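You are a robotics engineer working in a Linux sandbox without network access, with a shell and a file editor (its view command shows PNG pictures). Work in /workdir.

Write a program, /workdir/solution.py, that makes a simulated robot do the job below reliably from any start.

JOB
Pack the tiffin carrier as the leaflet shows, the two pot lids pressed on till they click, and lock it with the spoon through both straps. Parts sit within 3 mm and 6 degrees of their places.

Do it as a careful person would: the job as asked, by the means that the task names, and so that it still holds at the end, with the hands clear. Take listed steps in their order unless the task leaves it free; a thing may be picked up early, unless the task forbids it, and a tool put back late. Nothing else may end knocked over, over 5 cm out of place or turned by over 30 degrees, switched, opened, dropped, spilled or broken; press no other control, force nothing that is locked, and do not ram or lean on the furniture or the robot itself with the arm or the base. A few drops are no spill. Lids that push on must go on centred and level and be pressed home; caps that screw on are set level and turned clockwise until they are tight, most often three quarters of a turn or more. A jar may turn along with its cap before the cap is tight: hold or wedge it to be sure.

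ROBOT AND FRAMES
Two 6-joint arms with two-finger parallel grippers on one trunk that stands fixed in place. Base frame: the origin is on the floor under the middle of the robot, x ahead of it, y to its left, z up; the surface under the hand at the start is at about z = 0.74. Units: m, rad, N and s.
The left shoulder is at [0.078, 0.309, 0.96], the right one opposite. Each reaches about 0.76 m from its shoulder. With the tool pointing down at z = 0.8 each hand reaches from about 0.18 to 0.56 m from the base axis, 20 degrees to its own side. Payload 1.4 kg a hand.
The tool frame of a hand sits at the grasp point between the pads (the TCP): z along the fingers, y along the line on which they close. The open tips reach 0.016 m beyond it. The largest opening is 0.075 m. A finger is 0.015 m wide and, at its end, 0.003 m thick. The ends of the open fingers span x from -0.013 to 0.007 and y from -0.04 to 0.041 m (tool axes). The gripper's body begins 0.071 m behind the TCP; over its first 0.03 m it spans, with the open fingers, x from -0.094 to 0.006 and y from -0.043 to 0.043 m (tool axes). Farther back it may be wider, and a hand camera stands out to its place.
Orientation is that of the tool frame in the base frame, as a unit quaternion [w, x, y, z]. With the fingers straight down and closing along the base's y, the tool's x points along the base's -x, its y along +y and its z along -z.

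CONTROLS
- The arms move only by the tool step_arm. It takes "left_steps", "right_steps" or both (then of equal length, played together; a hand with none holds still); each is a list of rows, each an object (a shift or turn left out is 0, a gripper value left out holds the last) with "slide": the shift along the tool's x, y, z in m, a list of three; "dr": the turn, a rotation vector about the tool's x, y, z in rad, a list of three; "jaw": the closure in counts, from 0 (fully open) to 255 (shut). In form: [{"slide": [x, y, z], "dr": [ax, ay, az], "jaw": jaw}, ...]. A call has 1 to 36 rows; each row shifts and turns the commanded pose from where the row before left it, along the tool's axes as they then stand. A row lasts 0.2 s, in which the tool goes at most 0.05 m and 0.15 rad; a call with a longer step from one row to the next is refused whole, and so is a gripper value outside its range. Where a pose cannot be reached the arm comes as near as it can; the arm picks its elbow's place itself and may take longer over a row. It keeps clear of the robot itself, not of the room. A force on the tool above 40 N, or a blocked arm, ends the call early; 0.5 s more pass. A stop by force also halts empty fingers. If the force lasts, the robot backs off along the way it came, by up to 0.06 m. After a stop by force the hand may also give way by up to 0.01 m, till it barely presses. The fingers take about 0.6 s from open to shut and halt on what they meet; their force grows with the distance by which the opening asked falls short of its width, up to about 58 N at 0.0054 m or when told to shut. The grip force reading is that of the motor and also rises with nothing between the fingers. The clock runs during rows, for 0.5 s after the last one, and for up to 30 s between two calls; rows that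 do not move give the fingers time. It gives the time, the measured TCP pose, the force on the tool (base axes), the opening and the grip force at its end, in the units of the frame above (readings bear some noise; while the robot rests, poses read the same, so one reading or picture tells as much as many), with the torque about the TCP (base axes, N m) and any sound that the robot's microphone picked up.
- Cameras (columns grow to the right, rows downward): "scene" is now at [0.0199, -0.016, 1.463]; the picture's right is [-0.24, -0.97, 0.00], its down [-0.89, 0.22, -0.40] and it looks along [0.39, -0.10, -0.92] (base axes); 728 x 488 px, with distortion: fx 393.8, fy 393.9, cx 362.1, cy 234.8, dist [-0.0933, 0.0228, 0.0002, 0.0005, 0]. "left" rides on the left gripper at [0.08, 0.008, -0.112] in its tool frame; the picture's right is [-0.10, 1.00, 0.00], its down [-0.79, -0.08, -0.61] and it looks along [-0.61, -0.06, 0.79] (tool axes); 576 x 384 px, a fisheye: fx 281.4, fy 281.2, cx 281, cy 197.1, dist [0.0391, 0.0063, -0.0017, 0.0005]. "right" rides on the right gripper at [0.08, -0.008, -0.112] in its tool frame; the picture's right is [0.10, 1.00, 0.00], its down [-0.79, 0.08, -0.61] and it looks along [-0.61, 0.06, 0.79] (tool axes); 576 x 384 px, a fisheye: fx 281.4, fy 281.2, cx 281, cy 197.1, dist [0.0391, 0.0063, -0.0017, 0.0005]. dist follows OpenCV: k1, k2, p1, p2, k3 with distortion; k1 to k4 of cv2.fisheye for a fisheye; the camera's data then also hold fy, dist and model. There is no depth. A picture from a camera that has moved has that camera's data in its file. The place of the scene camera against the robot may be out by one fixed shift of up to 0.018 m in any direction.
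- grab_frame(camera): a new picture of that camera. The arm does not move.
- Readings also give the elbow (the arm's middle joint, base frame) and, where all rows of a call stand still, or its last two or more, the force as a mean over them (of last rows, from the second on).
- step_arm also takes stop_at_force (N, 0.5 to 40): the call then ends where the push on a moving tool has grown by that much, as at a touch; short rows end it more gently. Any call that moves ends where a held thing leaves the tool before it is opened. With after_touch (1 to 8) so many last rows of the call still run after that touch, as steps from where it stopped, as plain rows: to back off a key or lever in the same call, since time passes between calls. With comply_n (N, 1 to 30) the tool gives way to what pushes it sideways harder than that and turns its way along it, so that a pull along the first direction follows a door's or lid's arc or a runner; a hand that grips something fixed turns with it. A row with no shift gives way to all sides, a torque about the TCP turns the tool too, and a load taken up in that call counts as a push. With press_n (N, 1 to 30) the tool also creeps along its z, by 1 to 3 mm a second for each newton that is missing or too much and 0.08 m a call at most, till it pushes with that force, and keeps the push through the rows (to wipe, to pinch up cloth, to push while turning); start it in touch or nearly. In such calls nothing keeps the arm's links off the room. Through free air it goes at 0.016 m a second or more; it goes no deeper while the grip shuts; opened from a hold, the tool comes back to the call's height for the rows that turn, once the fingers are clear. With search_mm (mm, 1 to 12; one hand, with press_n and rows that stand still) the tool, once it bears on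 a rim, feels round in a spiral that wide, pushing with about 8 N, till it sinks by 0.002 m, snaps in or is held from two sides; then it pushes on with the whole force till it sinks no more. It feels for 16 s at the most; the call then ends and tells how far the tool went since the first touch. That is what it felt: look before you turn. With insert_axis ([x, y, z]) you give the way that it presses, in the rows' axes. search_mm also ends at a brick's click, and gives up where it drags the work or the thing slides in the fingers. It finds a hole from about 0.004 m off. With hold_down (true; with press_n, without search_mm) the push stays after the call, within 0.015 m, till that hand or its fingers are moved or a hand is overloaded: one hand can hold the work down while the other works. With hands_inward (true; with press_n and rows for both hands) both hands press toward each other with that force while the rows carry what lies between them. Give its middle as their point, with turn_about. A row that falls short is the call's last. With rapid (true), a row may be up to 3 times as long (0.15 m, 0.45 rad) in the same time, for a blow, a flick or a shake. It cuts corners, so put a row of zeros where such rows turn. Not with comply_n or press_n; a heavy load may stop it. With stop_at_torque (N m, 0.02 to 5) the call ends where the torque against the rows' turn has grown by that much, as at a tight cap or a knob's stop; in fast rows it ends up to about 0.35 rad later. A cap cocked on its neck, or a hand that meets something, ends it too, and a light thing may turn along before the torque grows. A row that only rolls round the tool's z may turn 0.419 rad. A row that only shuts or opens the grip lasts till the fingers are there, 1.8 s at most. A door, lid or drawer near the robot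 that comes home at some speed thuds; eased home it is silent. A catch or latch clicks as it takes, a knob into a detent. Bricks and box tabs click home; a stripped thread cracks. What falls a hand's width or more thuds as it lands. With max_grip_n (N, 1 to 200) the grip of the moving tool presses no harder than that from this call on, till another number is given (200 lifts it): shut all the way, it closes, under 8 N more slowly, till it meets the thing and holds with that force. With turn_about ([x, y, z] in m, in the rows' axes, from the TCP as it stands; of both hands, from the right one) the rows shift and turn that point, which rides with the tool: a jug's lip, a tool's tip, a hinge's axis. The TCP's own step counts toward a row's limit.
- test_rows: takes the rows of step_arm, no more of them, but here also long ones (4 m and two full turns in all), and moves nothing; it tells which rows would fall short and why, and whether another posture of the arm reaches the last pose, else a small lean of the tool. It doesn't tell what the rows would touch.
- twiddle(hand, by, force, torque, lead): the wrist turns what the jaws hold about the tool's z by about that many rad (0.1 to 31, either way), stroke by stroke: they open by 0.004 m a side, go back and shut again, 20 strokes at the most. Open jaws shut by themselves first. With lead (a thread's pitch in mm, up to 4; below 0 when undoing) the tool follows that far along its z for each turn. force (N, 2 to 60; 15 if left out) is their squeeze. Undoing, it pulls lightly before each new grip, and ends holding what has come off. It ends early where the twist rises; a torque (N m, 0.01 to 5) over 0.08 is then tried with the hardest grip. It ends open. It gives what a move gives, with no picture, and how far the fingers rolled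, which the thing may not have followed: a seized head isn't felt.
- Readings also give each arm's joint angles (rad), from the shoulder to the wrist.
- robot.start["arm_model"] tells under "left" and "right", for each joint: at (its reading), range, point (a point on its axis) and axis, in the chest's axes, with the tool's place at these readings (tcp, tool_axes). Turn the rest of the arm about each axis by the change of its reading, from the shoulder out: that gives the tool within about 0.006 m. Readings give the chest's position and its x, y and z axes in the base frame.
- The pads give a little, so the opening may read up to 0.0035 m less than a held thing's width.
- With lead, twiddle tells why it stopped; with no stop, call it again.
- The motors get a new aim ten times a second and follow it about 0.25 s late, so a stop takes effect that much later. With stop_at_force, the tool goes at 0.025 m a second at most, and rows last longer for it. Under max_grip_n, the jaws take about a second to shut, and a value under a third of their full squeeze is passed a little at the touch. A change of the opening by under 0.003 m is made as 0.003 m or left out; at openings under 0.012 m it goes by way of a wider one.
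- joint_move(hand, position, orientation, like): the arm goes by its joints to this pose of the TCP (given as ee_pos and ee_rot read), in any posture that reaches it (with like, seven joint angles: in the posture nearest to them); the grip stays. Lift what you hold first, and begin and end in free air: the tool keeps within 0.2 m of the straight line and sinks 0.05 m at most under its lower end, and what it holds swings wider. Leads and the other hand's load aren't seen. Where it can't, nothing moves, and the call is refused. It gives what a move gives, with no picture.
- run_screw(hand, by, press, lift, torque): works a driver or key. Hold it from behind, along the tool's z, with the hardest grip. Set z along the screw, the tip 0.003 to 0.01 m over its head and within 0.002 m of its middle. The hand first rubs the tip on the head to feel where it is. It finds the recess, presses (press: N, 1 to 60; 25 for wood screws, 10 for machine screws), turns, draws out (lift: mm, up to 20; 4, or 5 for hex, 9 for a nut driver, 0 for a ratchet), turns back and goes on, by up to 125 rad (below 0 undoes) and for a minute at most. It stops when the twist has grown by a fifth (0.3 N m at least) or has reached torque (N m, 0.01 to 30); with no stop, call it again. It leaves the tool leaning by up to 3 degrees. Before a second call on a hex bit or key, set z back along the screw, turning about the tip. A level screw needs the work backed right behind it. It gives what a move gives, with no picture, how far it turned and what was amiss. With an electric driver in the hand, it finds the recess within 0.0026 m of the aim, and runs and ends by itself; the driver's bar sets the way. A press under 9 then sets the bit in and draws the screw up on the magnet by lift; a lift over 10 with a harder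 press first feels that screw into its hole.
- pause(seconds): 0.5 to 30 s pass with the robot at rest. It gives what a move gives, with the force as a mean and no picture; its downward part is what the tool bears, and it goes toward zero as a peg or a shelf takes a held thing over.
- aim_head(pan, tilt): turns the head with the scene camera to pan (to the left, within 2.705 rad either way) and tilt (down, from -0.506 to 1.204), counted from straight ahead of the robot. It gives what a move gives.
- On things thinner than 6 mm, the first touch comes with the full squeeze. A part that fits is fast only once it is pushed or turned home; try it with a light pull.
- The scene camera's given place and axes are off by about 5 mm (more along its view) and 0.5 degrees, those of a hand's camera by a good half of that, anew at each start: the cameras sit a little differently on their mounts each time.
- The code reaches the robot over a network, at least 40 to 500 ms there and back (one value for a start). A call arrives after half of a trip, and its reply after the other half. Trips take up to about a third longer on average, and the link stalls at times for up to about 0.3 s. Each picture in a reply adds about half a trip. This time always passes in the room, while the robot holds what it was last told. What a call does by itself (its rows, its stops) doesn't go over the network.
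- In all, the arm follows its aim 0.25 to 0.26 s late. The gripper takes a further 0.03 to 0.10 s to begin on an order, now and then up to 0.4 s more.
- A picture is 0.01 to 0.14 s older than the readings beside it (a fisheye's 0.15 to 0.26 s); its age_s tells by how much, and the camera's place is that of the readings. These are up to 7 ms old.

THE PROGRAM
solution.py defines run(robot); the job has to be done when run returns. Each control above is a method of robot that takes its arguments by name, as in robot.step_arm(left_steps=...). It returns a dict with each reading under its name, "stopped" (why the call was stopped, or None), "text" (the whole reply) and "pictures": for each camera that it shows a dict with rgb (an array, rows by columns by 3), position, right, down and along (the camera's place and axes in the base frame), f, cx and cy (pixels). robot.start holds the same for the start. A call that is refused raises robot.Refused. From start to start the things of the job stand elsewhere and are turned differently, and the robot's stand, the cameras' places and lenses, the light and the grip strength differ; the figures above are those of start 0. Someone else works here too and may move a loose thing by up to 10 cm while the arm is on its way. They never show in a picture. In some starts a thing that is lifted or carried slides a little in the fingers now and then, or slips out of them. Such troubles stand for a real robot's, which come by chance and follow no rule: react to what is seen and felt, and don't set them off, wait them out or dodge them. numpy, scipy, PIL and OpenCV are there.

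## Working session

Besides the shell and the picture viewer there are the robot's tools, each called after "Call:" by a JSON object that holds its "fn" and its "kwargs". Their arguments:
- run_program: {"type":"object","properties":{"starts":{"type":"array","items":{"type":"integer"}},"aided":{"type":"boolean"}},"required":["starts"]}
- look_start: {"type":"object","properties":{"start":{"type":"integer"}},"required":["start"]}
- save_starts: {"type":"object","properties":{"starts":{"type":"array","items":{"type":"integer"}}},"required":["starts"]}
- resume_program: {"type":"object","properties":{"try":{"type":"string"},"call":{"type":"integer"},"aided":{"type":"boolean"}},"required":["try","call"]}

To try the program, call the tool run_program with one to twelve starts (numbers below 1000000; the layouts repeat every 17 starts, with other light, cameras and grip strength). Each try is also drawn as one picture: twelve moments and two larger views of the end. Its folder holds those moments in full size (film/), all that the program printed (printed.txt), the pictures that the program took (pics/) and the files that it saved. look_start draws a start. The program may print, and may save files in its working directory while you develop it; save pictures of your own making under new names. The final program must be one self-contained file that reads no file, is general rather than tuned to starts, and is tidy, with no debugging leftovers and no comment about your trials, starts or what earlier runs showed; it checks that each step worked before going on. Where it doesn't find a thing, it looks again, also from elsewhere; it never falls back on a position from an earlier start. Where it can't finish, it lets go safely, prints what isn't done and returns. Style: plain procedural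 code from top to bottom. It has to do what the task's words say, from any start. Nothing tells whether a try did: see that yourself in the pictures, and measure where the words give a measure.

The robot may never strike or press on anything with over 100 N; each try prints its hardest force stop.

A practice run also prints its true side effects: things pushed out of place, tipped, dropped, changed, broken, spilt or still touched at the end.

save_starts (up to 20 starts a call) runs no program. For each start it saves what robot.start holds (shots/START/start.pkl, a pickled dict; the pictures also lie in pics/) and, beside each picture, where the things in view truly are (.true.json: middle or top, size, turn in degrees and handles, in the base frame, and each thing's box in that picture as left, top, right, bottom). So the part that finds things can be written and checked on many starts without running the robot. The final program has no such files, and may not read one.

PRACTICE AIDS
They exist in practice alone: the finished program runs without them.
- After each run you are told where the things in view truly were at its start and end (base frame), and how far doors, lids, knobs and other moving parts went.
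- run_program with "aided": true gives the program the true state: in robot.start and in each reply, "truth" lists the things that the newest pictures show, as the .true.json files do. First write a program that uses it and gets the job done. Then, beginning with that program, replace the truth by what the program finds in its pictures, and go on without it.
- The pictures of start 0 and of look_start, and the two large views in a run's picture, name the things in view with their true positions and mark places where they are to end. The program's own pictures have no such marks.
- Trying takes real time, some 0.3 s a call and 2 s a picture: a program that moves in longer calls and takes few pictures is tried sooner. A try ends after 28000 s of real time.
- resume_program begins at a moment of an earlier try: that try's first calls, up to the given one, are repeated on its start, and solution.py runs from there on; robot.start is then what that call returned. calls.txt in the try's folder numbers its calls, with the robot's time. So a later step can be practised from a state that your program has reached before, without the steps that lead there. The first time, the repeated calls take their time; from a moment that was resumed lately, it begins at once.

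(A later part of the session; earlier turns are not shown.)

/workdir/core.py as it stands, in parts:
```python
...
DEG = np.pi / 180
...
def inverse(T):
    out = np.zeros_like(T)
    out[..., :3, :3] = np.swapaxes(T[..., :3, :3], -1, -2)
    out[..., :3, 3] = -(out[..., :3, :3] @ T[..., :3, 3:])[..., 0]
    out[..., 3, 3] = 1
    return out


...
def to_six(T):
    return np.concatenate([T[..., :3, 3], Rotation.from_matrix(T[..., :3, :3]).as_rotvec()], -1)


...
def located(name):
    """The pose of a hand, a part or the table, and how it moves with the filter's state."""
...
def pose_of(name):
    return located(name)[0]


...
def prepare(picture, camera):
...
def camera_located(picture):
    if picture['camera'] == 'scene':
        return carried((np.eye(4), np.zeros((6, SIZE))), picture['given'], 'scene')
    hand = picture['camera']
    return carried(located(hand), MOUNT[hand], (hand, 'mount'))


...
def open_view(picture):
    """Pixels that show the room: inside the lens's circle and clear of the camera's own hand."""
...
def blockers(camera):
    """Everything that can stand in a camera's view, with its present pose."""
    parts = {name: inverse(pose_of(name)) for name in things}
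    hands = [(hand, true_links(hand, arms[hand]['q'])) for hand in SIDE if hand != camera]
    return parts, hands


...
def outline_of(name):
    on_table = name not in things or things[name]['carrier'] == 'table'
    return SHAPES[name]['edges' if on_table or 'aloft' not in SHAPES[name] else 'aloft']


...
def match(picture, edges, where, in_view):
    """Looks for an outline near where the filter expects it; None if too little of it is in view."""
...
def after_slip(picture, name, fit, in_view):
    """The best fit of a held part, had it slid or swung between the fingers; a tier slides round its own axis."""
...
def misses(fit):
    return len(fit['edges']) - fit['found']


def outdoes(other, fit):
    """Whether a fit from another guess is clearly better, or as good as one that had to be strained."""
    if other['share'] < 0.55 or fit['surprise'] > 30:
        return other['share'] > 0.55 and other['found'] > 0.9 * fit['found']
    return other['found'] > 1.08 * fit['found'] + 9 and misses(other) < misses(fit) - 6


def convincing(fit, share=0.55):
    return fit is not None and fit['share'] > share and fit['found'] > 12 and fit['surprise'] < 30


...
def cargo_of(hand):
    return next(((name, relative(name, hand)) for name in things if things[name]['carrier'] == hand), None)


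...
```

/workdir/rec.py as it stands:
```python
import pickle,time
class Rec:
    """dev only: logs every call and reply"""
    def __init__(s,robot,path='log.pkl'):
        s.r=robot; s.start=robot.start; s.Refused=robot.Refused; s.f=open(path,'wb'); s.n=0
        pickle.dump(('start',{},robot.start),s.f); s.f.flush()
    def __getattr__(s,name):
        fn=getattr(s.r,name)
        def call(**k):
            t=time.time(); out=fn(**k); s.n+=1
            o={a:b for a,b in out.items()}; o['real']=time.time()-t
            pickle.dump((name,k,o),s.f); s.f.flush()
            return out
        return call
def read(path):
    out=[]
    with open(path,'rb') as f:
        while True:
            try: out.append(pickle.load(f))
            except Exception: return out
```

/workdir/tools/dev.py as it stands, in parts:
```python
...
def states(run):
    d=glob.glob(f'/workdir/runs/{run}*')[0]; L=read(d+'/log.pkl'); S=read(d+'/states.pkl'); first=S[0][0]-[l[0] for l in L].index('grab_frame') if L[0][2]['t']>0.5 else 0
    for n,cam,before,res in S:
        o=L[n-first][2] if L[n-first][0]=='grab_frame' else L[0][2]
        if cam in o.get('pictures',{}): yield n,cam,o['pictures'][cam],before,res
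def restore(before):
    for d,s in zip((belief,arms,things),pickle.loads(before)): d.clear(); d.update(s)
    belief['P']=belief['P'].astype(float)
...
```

```bash
cd /workdir/tools; export OMP_NUM_THREADS=1; cat > s23.py <<'E'
"""slip detections of the present code on recorded pictures"""
from dev import *
U=np.r_[[1e3]*3,[1/DEG]*3]
for run in sys.argv[1:]:
    tot=tried=0
    for n,cam,pic,before,res in states(run):
        if cam=='scene': continue
        restore(before); c=cargo_of(cam)
        if not c: continue
        name=c[0]; p=prepare(pic,cam); p['clear']=open_view(p); iv=blockers(cam); fit=match(p,outline_of(name),located(name),iv); tot+=1
        if fit is not None and (misses(fit)>6 or not convincing(fit)):
            o=after_slip(p,name,fit,iv); tried+=1
            if outdoes(o,fit):
                old=to_six(inverse(pose_of(name))@camera_located(p)[0]@res[name][0])*U if name in res else None
                print(run,n,name,'fit',round(fit['found']),len(fit['edges']),round(fit['surprise']),'slip',round(o['found']),len(o['edges']),round(o['share'],2),(to_six(inverse(pose_of(name))@o['place'])*U).round(1),'old',None if old is None else old.round(1),flush=True)
    print(run,tot,tried,flush=True)
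E
(python s23.py 027_start68 027_start70 027_start72 027_start74 027_start76 027_start77 > /tmp/a.txt 2>&1 &); python s23.py 027_start79 027_start80 027_start81 027_start82 027_start83 027_start84 > /tmp/b.txt 2>&1; sleep 45; cat /tmp/a.txt /tmp/b.txt
```

```text
027_start68 105 92
027_start70 264 curry tier fit 41 125 22 slip 106 127 0.85 [ 4.1 -1.3 -6.  -0.6 -3.8  2.6] old [ 2.   1.3 -1.7  1.1 -0.4  1.6]
027_start70 266 curry tier fit 48 127 18 slip 109 127 0.82 [ 4.  -1.2 -6.1 -0.6 -3.8  2.6] old [ 2.7  1.3 -2.6  1.6 -1.1  2. ]
027_start70 268 curry tier fit 71 128 26 slip 97 126 0.75 [ 4.1 -1.2 -6.  -0.6 -3.8  2.6] old [ 3.7  0.6 -4.2  1.2 -2.6  2.4]
027_start70 270 curry tier fit 57 123 18 slip 100 123 0.76 [ 4.2 -1.2 -6.  -0.6 -3.8  2.5] old [ 4.2 -0.8 -2.5 -0.9 -2.4  2.3]
027_start70 272 curry tier fit 106 129 38 slip 106 127 0.8 [ 3.7 -1.2 -6.1 -0.7 -3.7  2.2] old [ 3.8 -1.1 -5.9 -0.6 -3.7  2.2]
027_start70 274 curry tier fit 98 129 31 slip 99 128 0.76 [ 3.7 -1.1 -6.  -0.6 -3.8  2.2] old [ 3.9 -1.  -5.8 -0.5 -3.8  2.2]
027_start70 321 curry tier fit 77 125 6 slip 104 124 0.96 [-0.3 -1.5  1.5 -1.9  0.6  0.2] old [-0.3 -1.5  1.5 -1.9  0.6  0.2]
027_start70 329 curry tier fit 99 126 47 slip 95 124 0.81 [-3.  -1.1  0.3 -1.4  3.4 -0.1] old [-2.8 -1.   0.4 -1.2  3.2 -0.1]
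027_start70 331 curry tier fit 58 126 63 slip 79 123 0.72 [-6.  -0.1 -0.4 -0.1  7.1 -0.2] old [-5.9 -1.4 -0.1 -1.7  6.6 -0.1]
027_start70 689 empty tier fit 79 127 1 slip 101 126 0.72 [ 0.1  0.5  1.7 -0.3 -0.7  0.3] old [ 0.3  0.2 -0.1  0.1 -0.2  0.2]
027_start70 691 empty tier fit 74 125 3 slip 103 125 0.85 [-0.5 -0.5  2.6 -1.3 -0.6 -0.2] old [-0.4 -0.5  1.  -0.6 -0.1 -0.5]
027_start70 697 empty tier fit 82 125 0 slip 98 125 0.76 [ 1.5  0.4  0.8  0.  -1.4  0.6] old [ 0.9  0.4 -0.5  0.6 -0.5  0.2]
027_start70 701 empty tier fit 82 125 2 slip 102 123 0.81 [ 1.5 -0.3  1.6 -0.7 -1.7  0.2] old [ 0.1 -0.3  0.7 -0.5 -0.4 -0.2]
027_start70 711 empty tier fit 76 124 3 slip 98 120 0.8 [ 0.3 -0.8  0.9 -1.  -0.5 -0.1] old [-0.7 -1.  -0.2 -0.6  0.6 -0.6]
027_start70 713 empty tier fit 80 124 0 slip 102 124 0.78 [ 1.1  0.5  1.2 -0.1 -1.3  0.7] old [ 0.1  0.3  0.1  0.2 -0.2  0.2]
027_start70 715 empty tier fit 79 126 1 slip 98 126 0.77 [ 1.2  0.6  0.2  0.4 -1.1  0.4] old [ 0.2  0.3 -0.8  0.5 -0.1 -0. ]
027_start70 717 empty tier fit 83 125 2 slip 101 125 0.78 [ 0.5 -0.1  1.5 -0.7 -1.  -0. ] old [-0.3 -0.5  0.3 -0.5 -0.  -0.4]
027_start70 756 empty tier fit 82 130 0 slip 98 129 0.83 [ 0.6  0.1  1.3 -0.1 -1.   0.1] old [-0.1  0.   0.1 -0.   0.   0. ]
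027_start70 768 empty tier fit 79 128 0 slip 94 129 0.86 [ 0.7 -0.2  1.1 -0.3 -1.   0. ] old [-0.2 -0.   0.1  0.   0.1 -0. ]
027_start70 772 empty tier fit 81 129 1 slip 101 129 0.86 [ 1.1 -0.3  0.9 -0.3 -1.2  0.1] old [-0.  -0.3 -0.  -0.3  0.  -0.1]
027_start70 774 empty tier fit 81 126 0 slip 99 125 0.88 [ 0.9  0.1  1.  -0.1 -1.1  0.1] old [ 0.3  0.2 -0.2  0.2 -0.1  0.1]
027_start70 776 empty tier fit 74 126 0 slip 96 124 0.86 [ 0.8 -0.2  1.1 -0.2 -1.1  0.1] old [ 0.1 -0.1 -0.1 -0.1 -0.   0. ]
027_start70 778 empty tier fit 71 126 0 slip 91 125 0.81 [ 0.8 -0.2  1.1 -0.2 -1.   0. ] old [-0.2 -0.3  0.1 -0.1  0.1 -0.2]
027_start70 780 empty tier fit 73 127 0 slip 94 125 0.83 [ 0.9  0.1  1.  -0.1 -1.1  0.2] old [-0.1 -0.1 -0.1 -0.2  0.1 -0. ]
027_start70 861 empty tier fit 81 130 0 slip 101 129 0.88 [ 0.9 -0.2  1.  -0.4 -1.1  0.1] old [-0.2 -0.2  0.  -0.2  0.1 -0. ]
027_start70 863 empty tier fit 81 126 0 slip 96 125 0.83 [ 0.9  0.   1.  -0.1 -1.1  0.1] old [ 0.1 -0.  -0.1  0.1  0.  -0.1]
027_start70 865 empty tier fit 78 126 0 slip 94 125 0.82 [ 0.7  0.   1.2 -0.2 -1.1  0.2] old [ 0.3  0.  -0.1  0.2 -0.1 -0.1]
027_start70 867 empty tier fit 74 126 1 slip 94 125 0.85 [ 0.7 -0.   1.2 -0.3 -1.   0.2] old [ 1.2  0.6 -0.2  0.7 -0.7  0.1]
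027_start70 367 343
027_start72 207 curry tier fit 68 118 19 slip 89 120 0.95 [ 2.6  0.7 -0.3  0.6 -3.1  0.3] old [ 2.6  0.7 -0.3  0.6 -3.1  0.3]
027_start72 279 inner lid 2 fit 65 75 36 slip 73 77 0.95 [ 0.   0.2 -4.2  0.9  0.1  3.9] old [-1.   0.1 -2.8  1.   0.1 -0.1]
027_start72 315 chapati tier fit 37 115 13 slip 90 116 0.85 [ 3.3 -0.5 -2.  -0.3 -4.3 -1.3] old [ 3.3 -0.5 -2.1 -0.3 -4.2 -1.4]
027_start72 206 178
027_start74 66 rice tier fit 54 104 0 slip 76 104 0.8 [-0.1 -1.1 -1.1 -0.3  0.3  2.7] old [ 0.  -1.2 -1.1 -0.4  0.2  2.8]
027_start74 222 188
027_start76 243 inner lid 2 fit 40 73 3 slip 53 76 0.69 [ 0.4 -0.1  0.2  0.  -3.4  1.3] old [-0.5  0.1  0.2 -0.1 -1.1 -0. ]
027_start76 282 247
027_start77 127 108
027_start79 2 2
027_start80 217 curry tier fit 72 109 1 slip 88 107 0.78 [ 1.1 -0.1  0.7 -0.2 -1.1  0.2] old [-0.5  0.3  0.8  0.   0.   0. ]
027_start80 242 inner lid 2 fit 44 77 0 slip 58 78 0.74 [ 0.4 -0.   0.1 -0.  -3.5  0.1] old [-0.   0.  -0.  -0.  -0.2 -0. ]
027_start80 101 84
027_start81 109 rice tier fit 72 114 5 slip 90 125 0.57 [-2.2  2.1  0.1 -0.1  0.8 -2.6] old [-3.1  2.6 -0.5  0.1  1.1 -2. ]
027_start81 193 curry tier fit 27 53 0 slip 44 53 0.82 [ 0.9  3.3 -0.6  1.9 -0.8 -0.6] old [ 0.2  0.4 -0.2  0.1 -0.2  0.2]
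027_start81 148 129
027_start82 265 inner lid 2 fit 35 69 13 slip 58 74 0.78 [ 0.5  0.  -0.3  0.1  5.   1.7] old [ 0.4  0.  -0.3  0.   5.   0. ]
027_start82 122 99
027_start83 791 green pot fit 34 52 1 slip 46 52 0.88 [-0.6 -0.6  0.1 -2.5  2.8  0.3] old [ 0.3 -0.1 -0.2 -0.4  0.3  0.1]
027_start83 317 272
027_start84 209 curry tier fit 82 130 0 slip 98 128 0.92 [-0.4 -0.1  0.4 -0.2  0.1 -0. ] old [-0.6  0.2 -0.7  0.4  0.7 -0.1]
027_start84 547 top lid fit 52 92 4 slip 71 94 0.9 [-0.4  0.  -2.   0.1  1.3 -0.5] old [-0.4  0.  -1.9  0.3  1.2 -0. ]
027_start84 576 handle fit 35 71 19 slip 53 80 0.59 [-0.  -2.6 -3.3 -2.7 -0.2  0.2] old [-0.7 -0.9  0.3 -1.  -1.2  0.4]
027_start84 156 137
```

Call:
{"fn": "run_program", "kwargs": {"starts": [85,87,94,96,97,98,99,100,86,88,92,101]}}

```text
start 85: the program ran to its end; ended at 1465 s after 784 calls; force stops 0; side effects: none; picture: runs/028_start85/film.png
truly, at the start (base frame, m): tiffin frame middle [0.441, -0.11, 0.854], turned -86.0 degrees; rice tier middle [0.498, 0.047, 0.765], turned -90.0 degrees; inner lid middle [0.256, -0.258, 0.747], turned 100.0 degrees; curry tier middle [0.524, 0.21, 0.765], turned 106.0 degrees; inner lid middle [0.408, -0.381, 0.747], turned -78.0 degrees; chapati tier middle [0.33, 0.077, 0.765], turned -94.0 degrees; inner lid middle [0.494, -0.246, 0.747], turned -87.0 degrees; empty tier middle [0.355, 0.225, 0.765], turned 4.0 degrees; green chutney pot middle [0.398, 0.352, 0.753], turned -78.0 degrees; red pickle pot middle [0.667, 0.288, 0.753], turned -113.0 degrees; top lid middle [0.269, -0.502, 0.75], turned 85.0 degrees; carrying handle middle [0.314, -0.09, 0.764], turned -87.0 degrees; locking spoon middle [0.534, -0.476, 0.756], turned -72.0 degrees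; green pot lid middle [0.22, 0.036, 0.745], turned -87.0 degrees; red pot lid middle [0.197, -0.039, 0.745], turned -87.0 degrees; gauge tube middle [0.49, 0.47, 0.822], turned -90.0 degrees
truly, at the end (base frame, m): tiffin frame middle [0.41, -0.14, 0.854], turned -139.0 degrees; rice tier middle [0.411, -0.14, 0.77], turned -139.0 degrees; curry tier middle [0.41, -0.14, 0.815], turned 40.0 degrees; chapati tier middle [0.411, -0.14, 0.86], turned -140.0 degrees; empty tier middle [0.41, -0.139, 0.905], turned -140.0 degrees; top lid middle [0.41, -0.139, 0.935], turned 167.0 degrees; carrying handle middle [0.41, -0.14, 0.97], turned -140.0 degrees; locking spoon middle [0.399, -0.149, 0.95], turned -139.0 degrees; sealing ring middle [0.345, 0.48, 0.745], turned -90.0 degrees; urn lid middle [0.34, 0.67, 0.759], turned -90.0 degrees
Mishap: no free way for the right hand.
Mishap: the rice tier is not where it was.
The carrier is packed and locked.
   p[784] scene hane:0.54/0 spon:0.73/0 topd:0.83/0 frae:0.90/0

start 87: the program ran to its end; ended at 1367 s after 888 calls; force stops 0; side effects: none; picture: runs/028_start87/film.png
truly, at the start (base frame, m): tiffin frame middle [0.508, -0.058, 0.854], turned -177.0 degrees; rice tier middle [0.505, 0.119, 0.765], turned -90.0 degrees; inner lid middle [0.336, -0.205, 0.747], turned -86.0 degrees; curry tier middle [0.517, 0.282, 0.765], turned 151.0 degrees; inner lid middle [0.468, -0.347, 0.747], turned -88.0 degrees; chapati tier middle [0.298, 0.141, 0.765], turned 10.0 degrees; inner lid middle [0.509, -0.207, 0.747], turned -115.0 degrees; empty tier middle [0.32, 0.291, 0.765], turned -8.0 degrees; green chutney pot middle [0.408, 0.405, 0.753], turned -167.0 degrees; red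 pickle pot middle [0.747, 0.279, 0.753], turned -117.0 degrees; top lid middle [0.4, -0.553, 0.75], turned -137.0 degrees; carrying handle middle [0.377, -0.058, 0.764], turned -96.0 degrees; locking spoon middle [0.58, -0.391, 0.756], turned -91.0 degrees; green pot lid middle [0.313, 0.026, 0.745], turned -82.0 degrees; red pot lid middle [0.318, -0.319, 0.745], turned -169.0 degrees; spoon rest middle [0.58, -0.386, 0.748], turned -91.0 degrees
truly, at the end (base frame, m): tiffin frame middle [0.361, -0.073, 0.854], turned 52.0 degrees; rice tier middle [0.362, -0.072, 0.77], turned -128.0 degrees; curry tier middle [0.362, -0.072, 0.815], turned 52.0 degrees; chapati tier middle [0.362, -0.072, 0.86], turned 52.0 degrees; empty tier middle [0.362, -0.073, 0.905], turned -128.0 degrees; top lid middle [0.363, -0.074, 0.935], turned -66.0 degrees; carrying handle middle [0.362, -0.073, 0.97], turned -129.0 degrees; locking spoon middle [0.354, -0.083, 0.95], turned -129.0 degrees; sealing ring middle [0.395, 0.53, 0.745], turned -90.0 degrees
Mishap: the inner lid 1 is not where it was.
The carrier is packed and locked.
   p[888] scene hane:0.44/0 spon:0.91/0 topd:0.69/0 frae:0.94/0

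start 94: the program ran to its end; ended at 1467 s after 827 calls; force stops 0; side effects: none; picture: runs/028_start94/film.png
truly, at the start (base frame, m): tiffin frame middle [0.419, -0.148, 0.854], turned -90.0 degrees; rice tier middle [0.491, 0.003, 0.765], turned -89.0 degrees; inner lid middle [0.294, -0.295, 0.747], turned 101.0 degrees; curry tier middle [0.481, 0.19, 0.765], turned -105.0 degrees; inner lid middle [0.279, -0.45, 0.747], turned -106.0 degrees; chapati tier middle [0.346, 0.023, 0.765], turned -89.0 degrees; inner lid middle [0.49, -0.317, 0.747], turned -121.0 degrees; empty tier middle [0.337, 0.21, 0.765], turned -89.0 degrees; green chutney pot middle [0.224, 0.107, 0.753], turned 20.0 degrees; red pickle pot middle [0.649, 0.165, 0.753], turned 96.0 degrees; top lid middle [0.391, -0.619, 0.75], turned 52.0 degrees; carrying handle middle [0.298, -0.141, 0.764], turned -84.0 degrees; locking spoon middle [0.535, -0.496, 0.756], turned -73.0 degrees; green pot lid middle [0.244, -0.012, 0.745], turned -103.0 degrees; red pot lid middle [0.197, -0.145, 0.745], turned -68.0 degrees
truly, at the end (base frame, m): tiffin frame middle [0.398, -0.141, 0.854], turned -141.0 degrees; rice tier middle [0.399, -0.141, 0.77], turned -140.0 degrees; curry tier middle [0.399, -0.14, 0.815], turned -140.0 degrees; chapati tier middle [0.399, -0.14, 0.86], turned -140.0 degrees; empty tier middle [0.398, -0.139, 0.905], turned -141.0 degrees; top lid middle [0.396, -0.139, 0.935], turned 112.0 degrees; carrying handle middle [0.397, -0.141, 0.97], turned -142.0 degrees; locking spoon middle [0.388, -0.149, 0.95], turned -141.0 degrees; urn lid middle [0.34, 0.62, 0.759], turned -90.0 degrees; sealing ring middle [0.345, 0.43, 0.745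], turned -90.0 degrees
Mishap: the curry tier is not where it was.
Mishap: the green pot is not where it was.
Mishap: no free way for the right hand.
The carrier is packed and locked.
   p[827] scene hane:0.45/0 spon:0.78/0 topd:0.88/0 frae:0.86/0

start 96: the program ran to its end; ended at 1502 s after 819 calls; force stops 0; side effects: none; picture: runs/028_start96/film.png
truly, at the start (base frame, m): tiffin frame middle [0.423, -0.101, 0.854], turned 176.0 degrees; rice tier middle [0.505, 0.064, 0.765], turned -91.0 degrees; inner lid middle [0.344, -0.262, 0.747], turned -98.0 degrees; curry tier middle [0.459, 0.229, 0.765], turned -95.0 degrees; inner lid middle [0.428, -0.414, 0.747], turned -61.0 degrees; chapati tier middle [0.306, 0.07, 0.765], turned -108.0 degrees; inner lid middle [0.528, -0.25, 0.747], turned -100.0 degrees; empty tier middle [0.286, 0.27, 0.765], turned 59.0 degrees; green chutney pot middle [0.601, 0.186, 0.753], turned 55.0 degrees; red pickle pot middle [0.506, 0.391, 0.753], turned 64.0 degrees; top lid middle [0.418, -0.6, 0.75], turned 43.0 degrees; carrying handle middle [0.322, -0.107, 0.764], turned -89.0 degrees; locking spoon middle [0.558, -0.462, 0.756], turned -91.0 degrees; green pot lid middle [0.22, -0.071, 0.745], turned -91.0 degrees; red pot lid middle [0.218, -0.15, 0.745], turned -84.0 degrees; sealing ring middle [0.345, 0.48, 0.745], turned -90.0 degrees
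truly, at the end (base frame, m): tiffin frame middle [0.418, -0.152, 0.854], turned 39.0 degrees; rice tier middle [0.419, -0.151, 0.77], turned -142.0 degrees; curry tier middle [0.419, -0.151, 0.815], turned -142.0 degrees; chapati tier middle [0.42, -0.151, 0.86], turned -143.0 degrees; empty tier middle [0.42, -0.15, 0.905], turned 38.0 degrees; top lid middle [0.42, -0.15, 0.935], turned 102.0 degrees; carrying handle middle [0.419, -0.15, 0.97], turned -142.0 degrees; locking spoon middle [0.408, -0.159, 0.95], turned -141.0 degrees; sealing ring middle [0.345, 0.48, 0.745], turned -90.0 degrees; urn lid middle [0.34, 0.67, 0.759], turned -90.0 degrees
Mishap: the chapati tier is not where it was.
The carrier is packed and locked.
   p[819] scene hane:0.40/0 spon:0.71/0 topd:0.89/0 frae:0.90/0

start 97: the program ran to its end; ended at 1555 s after 1122 calls; force stops 0; side effects: none; picture: runs/028_start97/film.png
truly, at the start (base frame, m): tiffin frame middle [0.424, -0.16, 0.854], turned -97.0 degrees; rice tier middle [0.494, -0.006, 0.765], turned -94.0 degrees; inner lid middle [0.248, -0.328, 0.747], turned -173.0 degrees; curry tier middle [0.567, 0.172, 0.765], turned -116.0 degrees; inner lid middle [0.412, -0.447, 0.747], turned -84.0 degrees; chapati tier middle [0.307, 0.014, 0.765], turned -93.0 degrees; inner lid middle [0.5, -0.314, 0.747], turned -96.0 degrees; empty tier middle [0.312, 0.181, 0.765], turned -95.0 degrees; green chutney pot middle [0.197, 0.211, 0.753], turned 7.0 degrees; red pickle pot middle [0.473, 0.321, 0.753], turned -23.0 degrees; top lid middle [0.329, -0.618, 0.75], turned 29.0 degrees; carrying handle middle [0.284, -0.147, 0.764], turned -99.0 degrees; locking spoon middle [0.527, -0.502,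 0.756], turned -107.0 degrees; green pot lid middle [0.231, -0.442, 0.745], turned 72.0 degrees; red pot lid middle [0.541, -0.199, 0.745], turned 178.0 degrees; spoon rest middle [0.528, -0.497, 0.748], turned -107.0 degrees
truly, at the end (base frame, m): tiffin frame middle [0.388, -0.138, 0.854], turned -137.0 degrees; rice tier middle [0.389, -0.137, 0.77], turned -137.0 degrees; curry tier middle [0.388, -0.137, 0.815], turned -138.0 degrees; chapati tier middle [0.389, -0.137, 0.86], turned -138.0 degrees; empty tier middle [0.39, -0.137, 0.905], turned -138.0 degrees; top lid middle [0.39, -0.137, 0.935], turned 98.0 degrees; carrying handle middle [0.389, -0.138, 0.97], turned -137.0 degrees; locking spoon middle [0.379, -0.146, 0.95], turned -136.0 degrees; urn lid middle [0.34, 0.62, 0.759], turned -90.0 degrees; sealing ring middle [0.345, 0.43, 0.745], turned -90.0 degrees
Mishap: the curry tier is not where it was.
Mishap: the red lid does not go in.
Mishap: the handle cannot be lined up.
The carrier is packed and locked.
   p[1122] scene hane:0.52/0 topd:0.96/0 spon:0.70/0 frae:0.88/0

start 98: the program ran to its end; ended at 1391 s after 998 calls; force stops 0; side effects: none; picture: runs/028_start98/film.png
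truly, at the start (base frame, m): tiffin frame middle [0.455, -0.102, 0.854], turned -94.0 degrees; rice tier middle [0.538, 0.094, 0.765], turned -109.0 degrees; inner lid middle [0.383, -0.251, 0.747], turned 103.0 degrees; curry tier middle [0.72, 0.169, 0.765], turned -126.0 degrees; inner lid middle [0.475, -0.391, 0.747], turned -80.0 degrees; chapati tier middle [0.39, 0.075, 0.765], turned -90.0 degrees; inner lid middle [0.518, -0.256, 0.747], turned -84.0 degrees; empty tier middle [0.303, 0.238, 0.765], turned -99.0 degrees; green chutney pot middle [0.427, 0.311, 0.753], turned -101.0 degrees; red pickle pot middle [0.637, 0.324, 0.753], turned 158.0 degrees; top lid middle [0.371, -0.55, 0.75], turned 109.0 degrees; carrying handle middle [0.337, -0.093, 0.764], turned -94.0 degrees; locking spoon middle [0.597, -0.457, 0.756], turned -94.0 degrees; green pot lid middle [0.283, 0.051, 0.745], turned -82.0 degrees; red pot lid middle [0.268, -0.213, 0.745], turned -59.0 degrees; spoon rest middle [0.597, -0.452, 0.748], turned -94.0 degrees
truly, at the end (base frame, m): tiffin frame middle [0.423, -0.131, 0.854], turned -140.0 degrees; rice tier middle [0.424, -0.13, 0.77], turned 40.0 degrees; curry tier middle [0.424, -0.13, 0.815], turned 40.0 degrees; chapati tier middle [0.425, -0.13, 0.86], turned -140.0 degrees; empty tier middle [0.424, -0.13, 0.905], turned -140.0 degrees; top lid middle [0.425, -0.129, 0.935], turned -180.0 degrees; carrying handle middle [0.423, -0.131, 0.97], turned -141.0 degrees; locking spoon middle [0.413, -0.138, 0.95], turned -141.0 degrees
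The carrier is packed and locked.
   p[998] scene hane:0.41/0 topd:0.94/0 spon:0.70/1 frae:0.80/0

start 99: the program ran to its end; ended at 2836 s after 1173 calls; force stops 0; side effects: none; picture: runs/028_start99/film.png
truly, at the start (base frame, m): tiffin frame middle [0.397, -0.02, 0.854], turned -92.0 degrees; rice tier middle [0.507, 0.173, 0.765], turned -62.0 degrees; inner lid middle [0.405, -0.163, 0.747], turned -90.0 degrees; curry tier middle [0.467, 0.351, 0.765], turned -92.0 degrees; inner lid middle [0.381, -0.301, 0.747], turned -103.0 degrees; chapati tier middle [0.323, 0.171, 0.765], turned -110.0 degrees; inner lid middle [0.546, 0.015, 0.747], turned -172.0 degrees; empty tier middle [0.263, 0.346, 0.765], turned 1.0 degrees; green chutney pot middle [0.626, 0.332, 0.753], turned -123.0 degrees; red pickle pot middle [0.651, 0.516, 0.753], turned 61.0 degrees; top lid middle [0.412, -0.441, 0.75], turned 1.0 degrees; carrying handle middle [0.295, 0.0, 0.764], turned -90.0 degrees; locking spoon middle [0.556, -0.321, 0.756], turned -83.0 degrees; green pot lid middle [0.237, 0.014, 0.745], turned -95.0 degrees; red pot lid middle [0.19, -0.063, 0.745], turned 2.0 degrees; sealing ring middle [0.345, 0.58, 0.745], turned -90.0 degrees
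truly, at the end (base frame, m): tiffin frame middle [0.389, -0.118, 0.854], turned -136.0 degrees; rice tier middle [0.391, -0.117, 0.77], turned -135.0 degrees; inner lid middle [0.391, -0.119, 0.78], turned 82.0 degrees; curry tier middle [0.308, 0.034, 0.765], turned 78.0 degrees; inner lid middle [0.381, -0.301, 0.747], turned -103.0 degrees; chapati tier middle [0.322, 0.171, 0.765], turned -113.0 degrees; inner lid middle [0.546, 0.015, 0.747], turned -172.0 degrees; empty tier middle [0.263, 0.346, 0.765], turned 1.0 degrees; green chutney pot middle [0.626, 0.332, 0.753], turned -123.0 degrees; red pickle pot middle [0.651, 0.516, 0.753], turned 61.0 degrees; top lid middle [0.412, -0.441, 0.75], turned 1.0 degrees; carrying handle middle [0.231, -0.008, 0.764], turned -43.0 degrees; locking spoon middle [0.556, -0.321, 0.756], turned -83.0 degrees; green pot lid middle [0.169, -0.012, 0.745], turned -75.0 degrees; red pot lid middle [0.19, -0.063, 0.745], turned 2.0 degrees; sealing ring middle [0.345, 0.58, 0.745], turned -90.0 degrees
Mishap: the right hand was stopped: stopped in row 5 (right hand): the held thing left the tool; the commanded pose is now the mea
Mishap: not found: green lid.
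Mishap: not found: green lid.
Mishap: not found: green lid.
Mishap: not found: green lid.
Stopped, as too much has gone wrong. Not in place: curry tier, inner lid 2, chapati tier, inner lid 
   p[1173] scene ricr:0.95/0 frae:0.90/0 inn1:0.59/0

start 100: the program ran to its end; ended at 1535 s after 835 calls; force stops 0; side effects: none; picture: runs/028_start100/film.png
truly, at the start (base frame, m): tiffin frame middle [0.41, -0.107, 0.854], turned -89.0 degrees; rice tier middle [0.499, 0.051, 0.765], turned -82.0 degrees; inner lid middle [0.342, -0.262, 0.747], turned -84.0 degrees; curry tier middle [0.547, 0.224, 0.765], turned 147.0 degrees; inner lid middle [0.448, -0.412, 0.747], turned -99.0 degrees; chapati tier middle [0.325, 0.088, 0.765], turned -88.0 degrees; inner lid middle [0.525, -0.255, 0.747], turned -75.0 degrees; empty tier middle [0.298, 0.243, 0.765], turned -86.0 degrees; green chutney pot middle [0.405, 0.313, 0.753], turned -127.0 degrees; red pickle pot middle [0.478, 0.368, 0.753], turned 135.0 degrees; top lid middle [0.466, -0.548, 0.75], turned -97.0 degrees; carrying handle middle [0.268, -0.071, 0.764], turned -94.0 degrees; locking spoon middle [0.624, -0.439, 0.756], turned -126.0 degrees; green pot lid middle [0.241, -0.38, 0.745], turned 113.0 degrees; red pot lid middle [0.211, -0.206, 0.745], turned 174.0 degrees; gauge tube middle [0.49, 0.47, 0.822], turned -90.0 degrees
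truly, at the end (base frame, m): tiffin frame middle [0.373, -0.123, 0.854], turned -135.0 degrees; rice tier middle [0.374, -0.123, 0.77], turned 44.0 degrees; curry tier middle [0.374, -0.124, 0.815], turned 44.0 degrees; chapati tier middle [0.375, -0.123, 0.86], turned -136.0 degrees; empty tier middle [0.374, -0.122, 0.905], turned -135.0 degrees; top lid middle [0.375, -0.122, 0.935], turned -42.0 degrees; carrying handle middle [0.373, -0.121, 0.97], turned -135.0 degrees; locking spoon middle [0.364, -0.132, 0.95], turned -135.0 degrees; sealing ring middle [0.345, 0.48, 0.745], turned -90.0 degrees; urn lid middle [0.34, 0.67, 0.759], turned -90.0 degrees
Mishap: the rice tier is not where it was.
The carrier is packed and locked.
   p[835] scene hane:0.49/0 spon:0.91/0 topd:0.77/0 frae:0.89/0

start 86: the program ran to its end; ended at 1630 s after 908 calls; force stops 0; side effects: none; picture: runs/028_start86/film.png
truly, at the start (base frame, m): tiffin frame middle [0.391, 0.005, 0.854], turned -90.0 degrees; rice tier middle [0.539, 0.062, 0.765], turned -99.0 degrees; inner lid middle [0.288, -0.135, 0.747], turned 91.0 degrees; curry tier middle [0.49, 0.315, 0.765], turned -90.0 degrees; inner lid middle [0.401, -0.31, 0.747], turned -99.0 degrees; chapati tier middle [0.312, 0.178, 0.765], turned 29.0 degrees; inner lid middle [0.533, -0.135, 0.747], turned -89.0 degrees; empty tier middle [0.3, 0.342, 0.765], turned -2.0 degrees; green chutney pot middle [0.465, 0.425, 0.753], turned 34.0 degrees; red pickle pot middle [0.632, 0.327, 0.753], turned -130.0 degrees; top lid middle [0.359, -0.447, 0.75], turned -172.0 degrees; carrying handle middle [0.281, 0.005, 0.764], turned -88.0 degrees; locking spoon middle [0.501, -0.385, 0.756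], turned -91.0 degrees; green pot lid middle [0.193, -0.183, 0.745], turned -84.0 degrees; red pot lid middle [0.197, -0.021, 0.745], turned -81.0 degrees; spoon rest middle [0.501, -0.381, 0.748], turned -91.0 degrees
truly, at the end (base frame, m): tiffin frame middle [0.403, -0.176, 0.854], turned -146.0 degrees; rice tier middle [0.404, -0.175, 0.77], turned -147.0 degrees; curry tier middle [0.405, -0.176, 0.815], turned -147.0 degrees; chapati tier middle [0.404, -0.177, 0.86], turned 34.0 degrees; empty tier middle [0.404, -0.176, 0.905], turned -145.0 degrees; top lid middle [0.403, -0.176, 0.935], turned -127.0 degrees; carrying handle middle [0.404, -0.175, 0.97], turned -146.0 degrees; locking spoon middle [0.392, -0.185, 0.95], turned -147.0 degrees; sealing ring middle [0.345, 0.58, 0.745], turned -90.0 degrees
Mishap: the right hand was stopped: stopped in row 4 (right hand): the held thing left the tool; the commanded pose is now the mea
Mishap: the carrier is not where it was.
Mishap: the empty tier is not where it was.
The carrier is packed and locked.
   p[908] scene hane!:0.35/0 spon:0.84/0 topd:0.91/0 frae:0.81/0

start 88: the program ran to its end; ended at 1477 s after 897 calls; force stops 0; side effects: none; picture: runs/028_start88/film.png
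truly, at the start (base frame, m): tiffin frame middle [0.459, 0.004, 0.854], turned -87.0 degrees; rice tier middle [0.55, 0.15, 0.765], turned -90.0 degrees; inner lid middle [0.385, -0.148, 0.747], turned -157.0 degrees; curry tier middle [0.554, 0.324, 0.765], turned -87.0 degrees; inner lid middle [0.369, -0.321, 0.747], turned -115.0 degrees; chapati tier middle [0.363, 0.147, 0.765], turned 3.0 degrees; inner lid middle [0.698, -0.267, 0.747], turned -72.0 degrees; empty tier middle [0.333, 0.32, 0.765], turned -171.0 degrees; green chutney pot middle [0.7, 0.353, 0.753], turned 148.0 degrees; red pickle pot middle [0.634, 0.461, 0.753], turned 76.0 degrees; top lid middle [0.453, -0.486, 0.75], turned -173.0 degrees; carrying handle middle [0.586, -0.065, 0.764], turned -97.0 degrees; locking spoon middle [0.553, -0.37, 0.756], turned -91.0 degrees; green pot lid middle [0.308, 0.036, 0.745], turned -80.0 degrees; red pot lid middle [0.264, -0.031, 0.745], turned -94.0 degrees; spoon rest middle [0.553, -0.365, 0.748], turned -91.0 degrees
truly, at the end (base frame, m): tiffin frame middle [0.387, -0.138, 0.854], turned -138.0 degrees; rice tier middle [0.388, -0.137, 0.77], turned -138.0 degrees; curry tier middle [0.389, -0.137, 0.815], turned -138.0 degrees; chapati tier middle [0.389, -0.137, 0.86], turned 42.0 degrees; empty tier middle [0.388, -0.136, 0.905], turned 42.0 degrees; top lid middle [0.388, -0.136, 0.935], turned -133.0 degrees; carrying handle middle [0.387, -0.137, 0.97], turned -139.0 degrees; locking spoon middle [0.379, -0.146, 0.95], turned -139.0 degrees; sealing ring middle [0.395, 0.58, 0.745], turned -90.0 degrees
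Mishap: the carrier is not where it was.
The carrier is packed and locked.
   p[897] scene hane:0.46/0 spon:0.85/0 topd:0.92/0 frae:0.83/0

start 92: the program ran to its end; ended at 1928 s after 1144 calls; force stops 0; side effects: none; picture: runs/028_start92/film.png
truly, at the start (base frame, m): tiffin frame middle [0.546, -0.228, 0.854], turned -4.0 degrees; rice tier middle [0.534, 0.058, 0.765], turned -88.0 degrees; inner lid middle [0.333, -0.267, 0.747], turned 81.0 degrees; curry tier middle [0.548, 0.211, 0.765], turned -90.0 degrees; inner lid middle [0.466, -0.439, 0.747], turned -94.0 degrees; chapati tier middle [0.31, 0.085, 0.765], turned -108.0 degrees; inner lid middle [0.706, -0.368, 0.747], turned 177.0 degrees; empty tier middle [0.324, 0.273, 0.765], turned 171.0 degrees; green chutney pot middle [0.447, 0.324, 0.753], turned 178.0 degrees; red pickle pot middle [0.54, 0.376, 0.753], turned 64.0 degrees; top lid middle [0.3, -0.543, 0.75], turned 54.0 degrees; carrying handle middle [0.4, -0.108, 0.764], turned 109.0 degrees; locking spoon middle [0.564, -0.433, 0.756], turned -86.0 degrees; green pot lid middle [0.24, -0.071, 0.745], turned -90.0 degrees; red pot lid middle [0.529, -0.063, 0.745], turned 154.0 degrees; sealing ring middle [0.395, 0.48, 0.745], turned -90.0 degrees
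truly, at the end (base frame, m): tiffin frame middle [0.345, -0.095, 0.854], turned -128.0 degrees; rice tier middle [0.346, -0.094, 0.77], turned -128.0 degrees; curry tier middle [0.346, -0.094, 0.815], turned -128.0 degrees; chapati tier middle [0.346, -0.094, 0.86], turned -129.0 degrees; empty tier middle [0.345, -0.093, 0.905], turned 52.0 degrees; top lid middle [0.345, -0.092, 0.935], turned 126.0 degrees; carrying handle middle [0.346, -0.094, 0.97], turned -128.0 degrees; locking spoon middle [0.337, -0.104, 0.95], turned -127.0 degrees
Mishap: the handle is not where it was.
Mishap: the frame does not go in.
Mishap: the right hand was stopped: stopped in row 7 (right hand): the held thing left the tool; the commanded pose is now the mea
Mishap: the right hand does not get to the spoon.
Mishap: the right hand does not get to the spoon.
The carrier is packed and locked.
   p[1144] scene hane:0.55/0 spon:0.86/0 topd:0.95/0 frae:0.97/0

start 101: the program ran to its end; ended at 1945 s after 1306 calls; force stops 0; side effects: none; picture: runs/028_start101/film.png
truly, at the start (base frame, m): tiffin frame middle [0.466, -0.148, 0.854], turned -91.0 degrees; rice tier middle [0.515, 0.012, 0.765], turned -88.0 degrees; inner lid middle [0.334, -0.307, 0.747], turned -106.0 degrees; curry tier middle [0.549, 0.163, 0.765], turned 91.0 degrees; inner lid middle [0.412, -0.454, 0.747], turned -88.0 degrees; chapati tier middle [0.308, 0.023, 0.765], turned 155.0 degrees; inner lid middle [0.53, -0.289, 0.747], turned -97.0 degrees; empty tier middle [0.316, 0.216, 0.765], turned -95.0 degrees; green chutney pot middle [0.658, 0.303, 0.753], turned -91.0 degrees; red pickle pot middle [0.597, 0.316, 0.753], turned 176.0 degrees; top lid middle [0.397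, -0.667, 0.75], turned 119.0 degrees; carrying handle middle [0.336, -0.145, 0.764], turned -100.0 degrees; locking spoon middle [0.569, -0.463, 0.756], turned -98.0 degrees; green pot lid middle [0.262, -0.11, 0.745], turned -69.0 degrees; red pot lid middle [0.594, -0.152, 0.745], turned -177.0 degrees; spoon rest middle [0.57, -0.459, 0.748], turned -98.0 degrees
truly, at the end (base frame, m): tiffin frame middle [0.422, -0.2, 0.854], turned -151.0 degrees; rice tier middle [0.423, -0.2, 0.77], turned -150.0 degrees; curry tier middle [0.423, -0.199, 0.815], turned 29.0 degrees; chapati tier middle [0.422, -0.199, 0.86], turned -151.0 degrees; empty tier middle [0.422, -0.198, 0.905], turned -151.0 degrees; top lid middle [0.423, -0.198, 0.935], turned 177.0 degrees; carrying handle middle [0.423, -0.199, 0.97], turned -151.0 degrees; locking spoon middle [0.414, -0.205, 0.95], turned -151.0 degrees
Mishap: the chapati tier is not where it was.
Mishap: the red lid cannot be lined up.
Mishap: the right hand was stopped: stopped in row 6 (right hand): the held thing left the tool; the commanded pose is now the mea
The carrier is packed and locked.
   p[1306] scene hane!:0.30/0 topd:0.86/1 spon:0.69/1 frae:0.76/0
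```

```bash
cd /workdir/runs; for r in 028_*; do echo "== $r"; grep -nE "^Mishap|BLOCKED|TURNED|SLIP|REENTER" $r/trace.txt | cut -c1-150 | awk -F'[ :]+' '{c[$2]++} END{for(k in c) printf "%s:%d ",k,c[k]; print ""}'; done; grep -nE "^Mishap|=====|SLIP|REENTER|TURNED" 028_start99/trace.txt | head -40 | cut -c1-170
```

```text
== 028_start100
BLOCKED[661]:1 BLOCKED[628]:1 Mishap:1 SLIP:2 BLOCKED[671]:1 BLOCKED[386]:1 BLOCKED[639]:1 REENTER[61]:1 REENTER[10]:1 BLOCKED[809]:1 
== 028_start101
BLOCKED[1028]:1 BLOCKED[534]:1 BLOCKED[875]:1 BLOCKED[997]:1 BLOCKED[1112]:1 BLOCKED[790]:1 Mishap:3 BLOCKED[1229]:1 BLOCKED[1141]:1 BLOCKED[949]:1 BLOCKED[884]:1 SLIP:2 BLOCKED[516]:1 BLOCKED[1212]:1 BLOCKED[1241]:1 BLOCKED[905]:1 BLOCKED[863]:1 BLOCKED[858]:1 BLOCKED[621]:1 BLOCKED[500]:1 BLOCKED[1168]:1 BLOCKED[842]:1 BLOCKED[470]:1 BLOCKED[1217]:1 BLOCKED[1054]:1 BLOCKED[970]:1 BLOCKED[489]:1 REENTER[236]:1 BLOCKED[1083]:1 BLOCKED[556]:1 
== 028_start85
Mishap:2 SLIP:1 REENTER[63]:1 
== 028_start86
REENTER[409]:1 Mishap:3 BLOCKED[137]:1 BLOCKED[834]:1 REENTER[210]:1 BLOCKED[472]:1 
== 028_start87
Mishap:1 BLOCKED[842]:1 REENTER[187]:1 
== 028_start88
BLOCKED[800]:1 BLOCKED[655]:1 BLOCKED[227]:1 BLOCKED[629]:1 BLOCKED[635]:1 Mishap:1 REENTER[128]:1 BLOCKED[645]:1 
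== 028_start92
BLOCKED[128]:1 BLOCKED[88]:1 BLOCKED[112]:1 BLOCKED[136]:1 BLOCKED[96]:1 Mishap:9 SLIP:4 BLOCKED[120]:1 BLOCKED[80]:1 BLOCKED[144]:1 BLOCKED[168]:1 BLOCKED[152]:1 REENTER[35]:1 BLOCKED[160]:1 BLOCKED[104]:1 
== 028_start94
BLOCKED[509]:1 Mishap:3 BLOCKED[735]:1 SLIP:6 
== 028_start96
REENTER[298]:1 Mishap:1 REENTER[19]:1 BLOCKED[793]:1 REENTER[10]:1 BLOCKED[273]:1 BLOCKED[579]:1 
== 028_start97
BLOCKED[534]:1 BLOCKED[496]:1 BLOCKED[226]:1 BLOCKED[512]:1 BLOCKED[704]:1 BLOCKED[685]:1 BLOCKED[587]:1 BLOCKED[559]:1 BLOCKED[924]:1 BLOCKED[827]:1 BLOCKED[608]:1 Mishap:3 BLOCKED[109]:1 BLOCKED[879]:1 BLOCKED[857]:1 BLOCKED[620]:1 BLOCKED[568]:1 BLOCKED[835]:1 BLOCKED[695]:1 BLOCKED[1046]:1 BLOCKED[547]:1 BLOCKED[716]:1 BLOCKED[600]:1 BLOCKED[576]:1 BLOCKED[525]:1 REENTER[12]:1 BLOCKED[676]:1 REENTER[139]:1 
== 028_start98
BLOCKED[972]:1 BLOCKED[847]:1 BLOCKED[563]:1 BLOCKED[763]:1 SLIP:2 BLOCKED[792]:1 BLOCKED[736]:1 BLOCKED[936]:1 BLOCKED[820]:1 
== 028_start99
REENTER[224]:1 Mishap:25 REENTER[206]:2 
27:===== inner lid 1 right 0.0 lean 8 [-1.3  0.  20.9] table [ 470. -230.]
56:===== frame right 0.3 lean 16 [ 60.5  -2.5 193.7] table [ 388.  -118.2]
88:===== rice tier left 0.1 lean 8 [ 1.3 55.2 50.9] table [400.  40.]
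119:===== rice tier right 0.3 lean 16 [24.7 49.4 50.7] frame [ 384.8 -120.7]
174:===== inner lid 1 right 0.6 lean 8 [ 1.3  0.  20.9] rice tier [ 386.  -120.3]
211:===== curry tier left 0.2 lean 8 [ 1.3 55.2 50.9] table [400.  40.]
244:===== curry tier right 0.2 lean 16 [-13.9  53.5  50.7] rice tier [ 386.4 -120.4]
257:Mishap: the right hand was stopped: stopped in row 5 (right hand): the held thing left the tool; the commanded pose is now the measured one.
263:  REENTER[206] curry tier scene moved [-75 -22] turned -8
264:  REENTER[206] handle scene moved [-64 -9] turned 47
283:  REENTER[224] chapati tier left moved [-2 -0] turned -3
303:Mishap: not found: green lid.
345:Mishap: not found: green lid.
387:Mishap: not found: green lid.
429:Mishap: not found: green lid.
471:Mishap: not found: green lid.
513:Mishap: not found: green lid.
555:Mishap: not found: green lid.
597:Mishap: not found: green lid.
639:Mishap: not found: green lid.
681:Mishap: not found: green lid.
723:Mishap: not found: green lid.
765:Mishap: not found: green lid.
807:Mishap: not found: green lid.
849:Mishap: not found: green lid.
891:Mishap: not found: green lid.
933:Mishap: not found: green lid.
975:Mishap: not found: green lid.
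1017:Mishap: not found: green lid.
1059:Mishap: not found: green lid.
1101:Mishap: not found: green lid.
1143:Mishap: not found: green lid.
1185:Mishap: not found: green lid.
1227:Mishap: not found: green lid.
1269:Mishap: not found: green lid.
```

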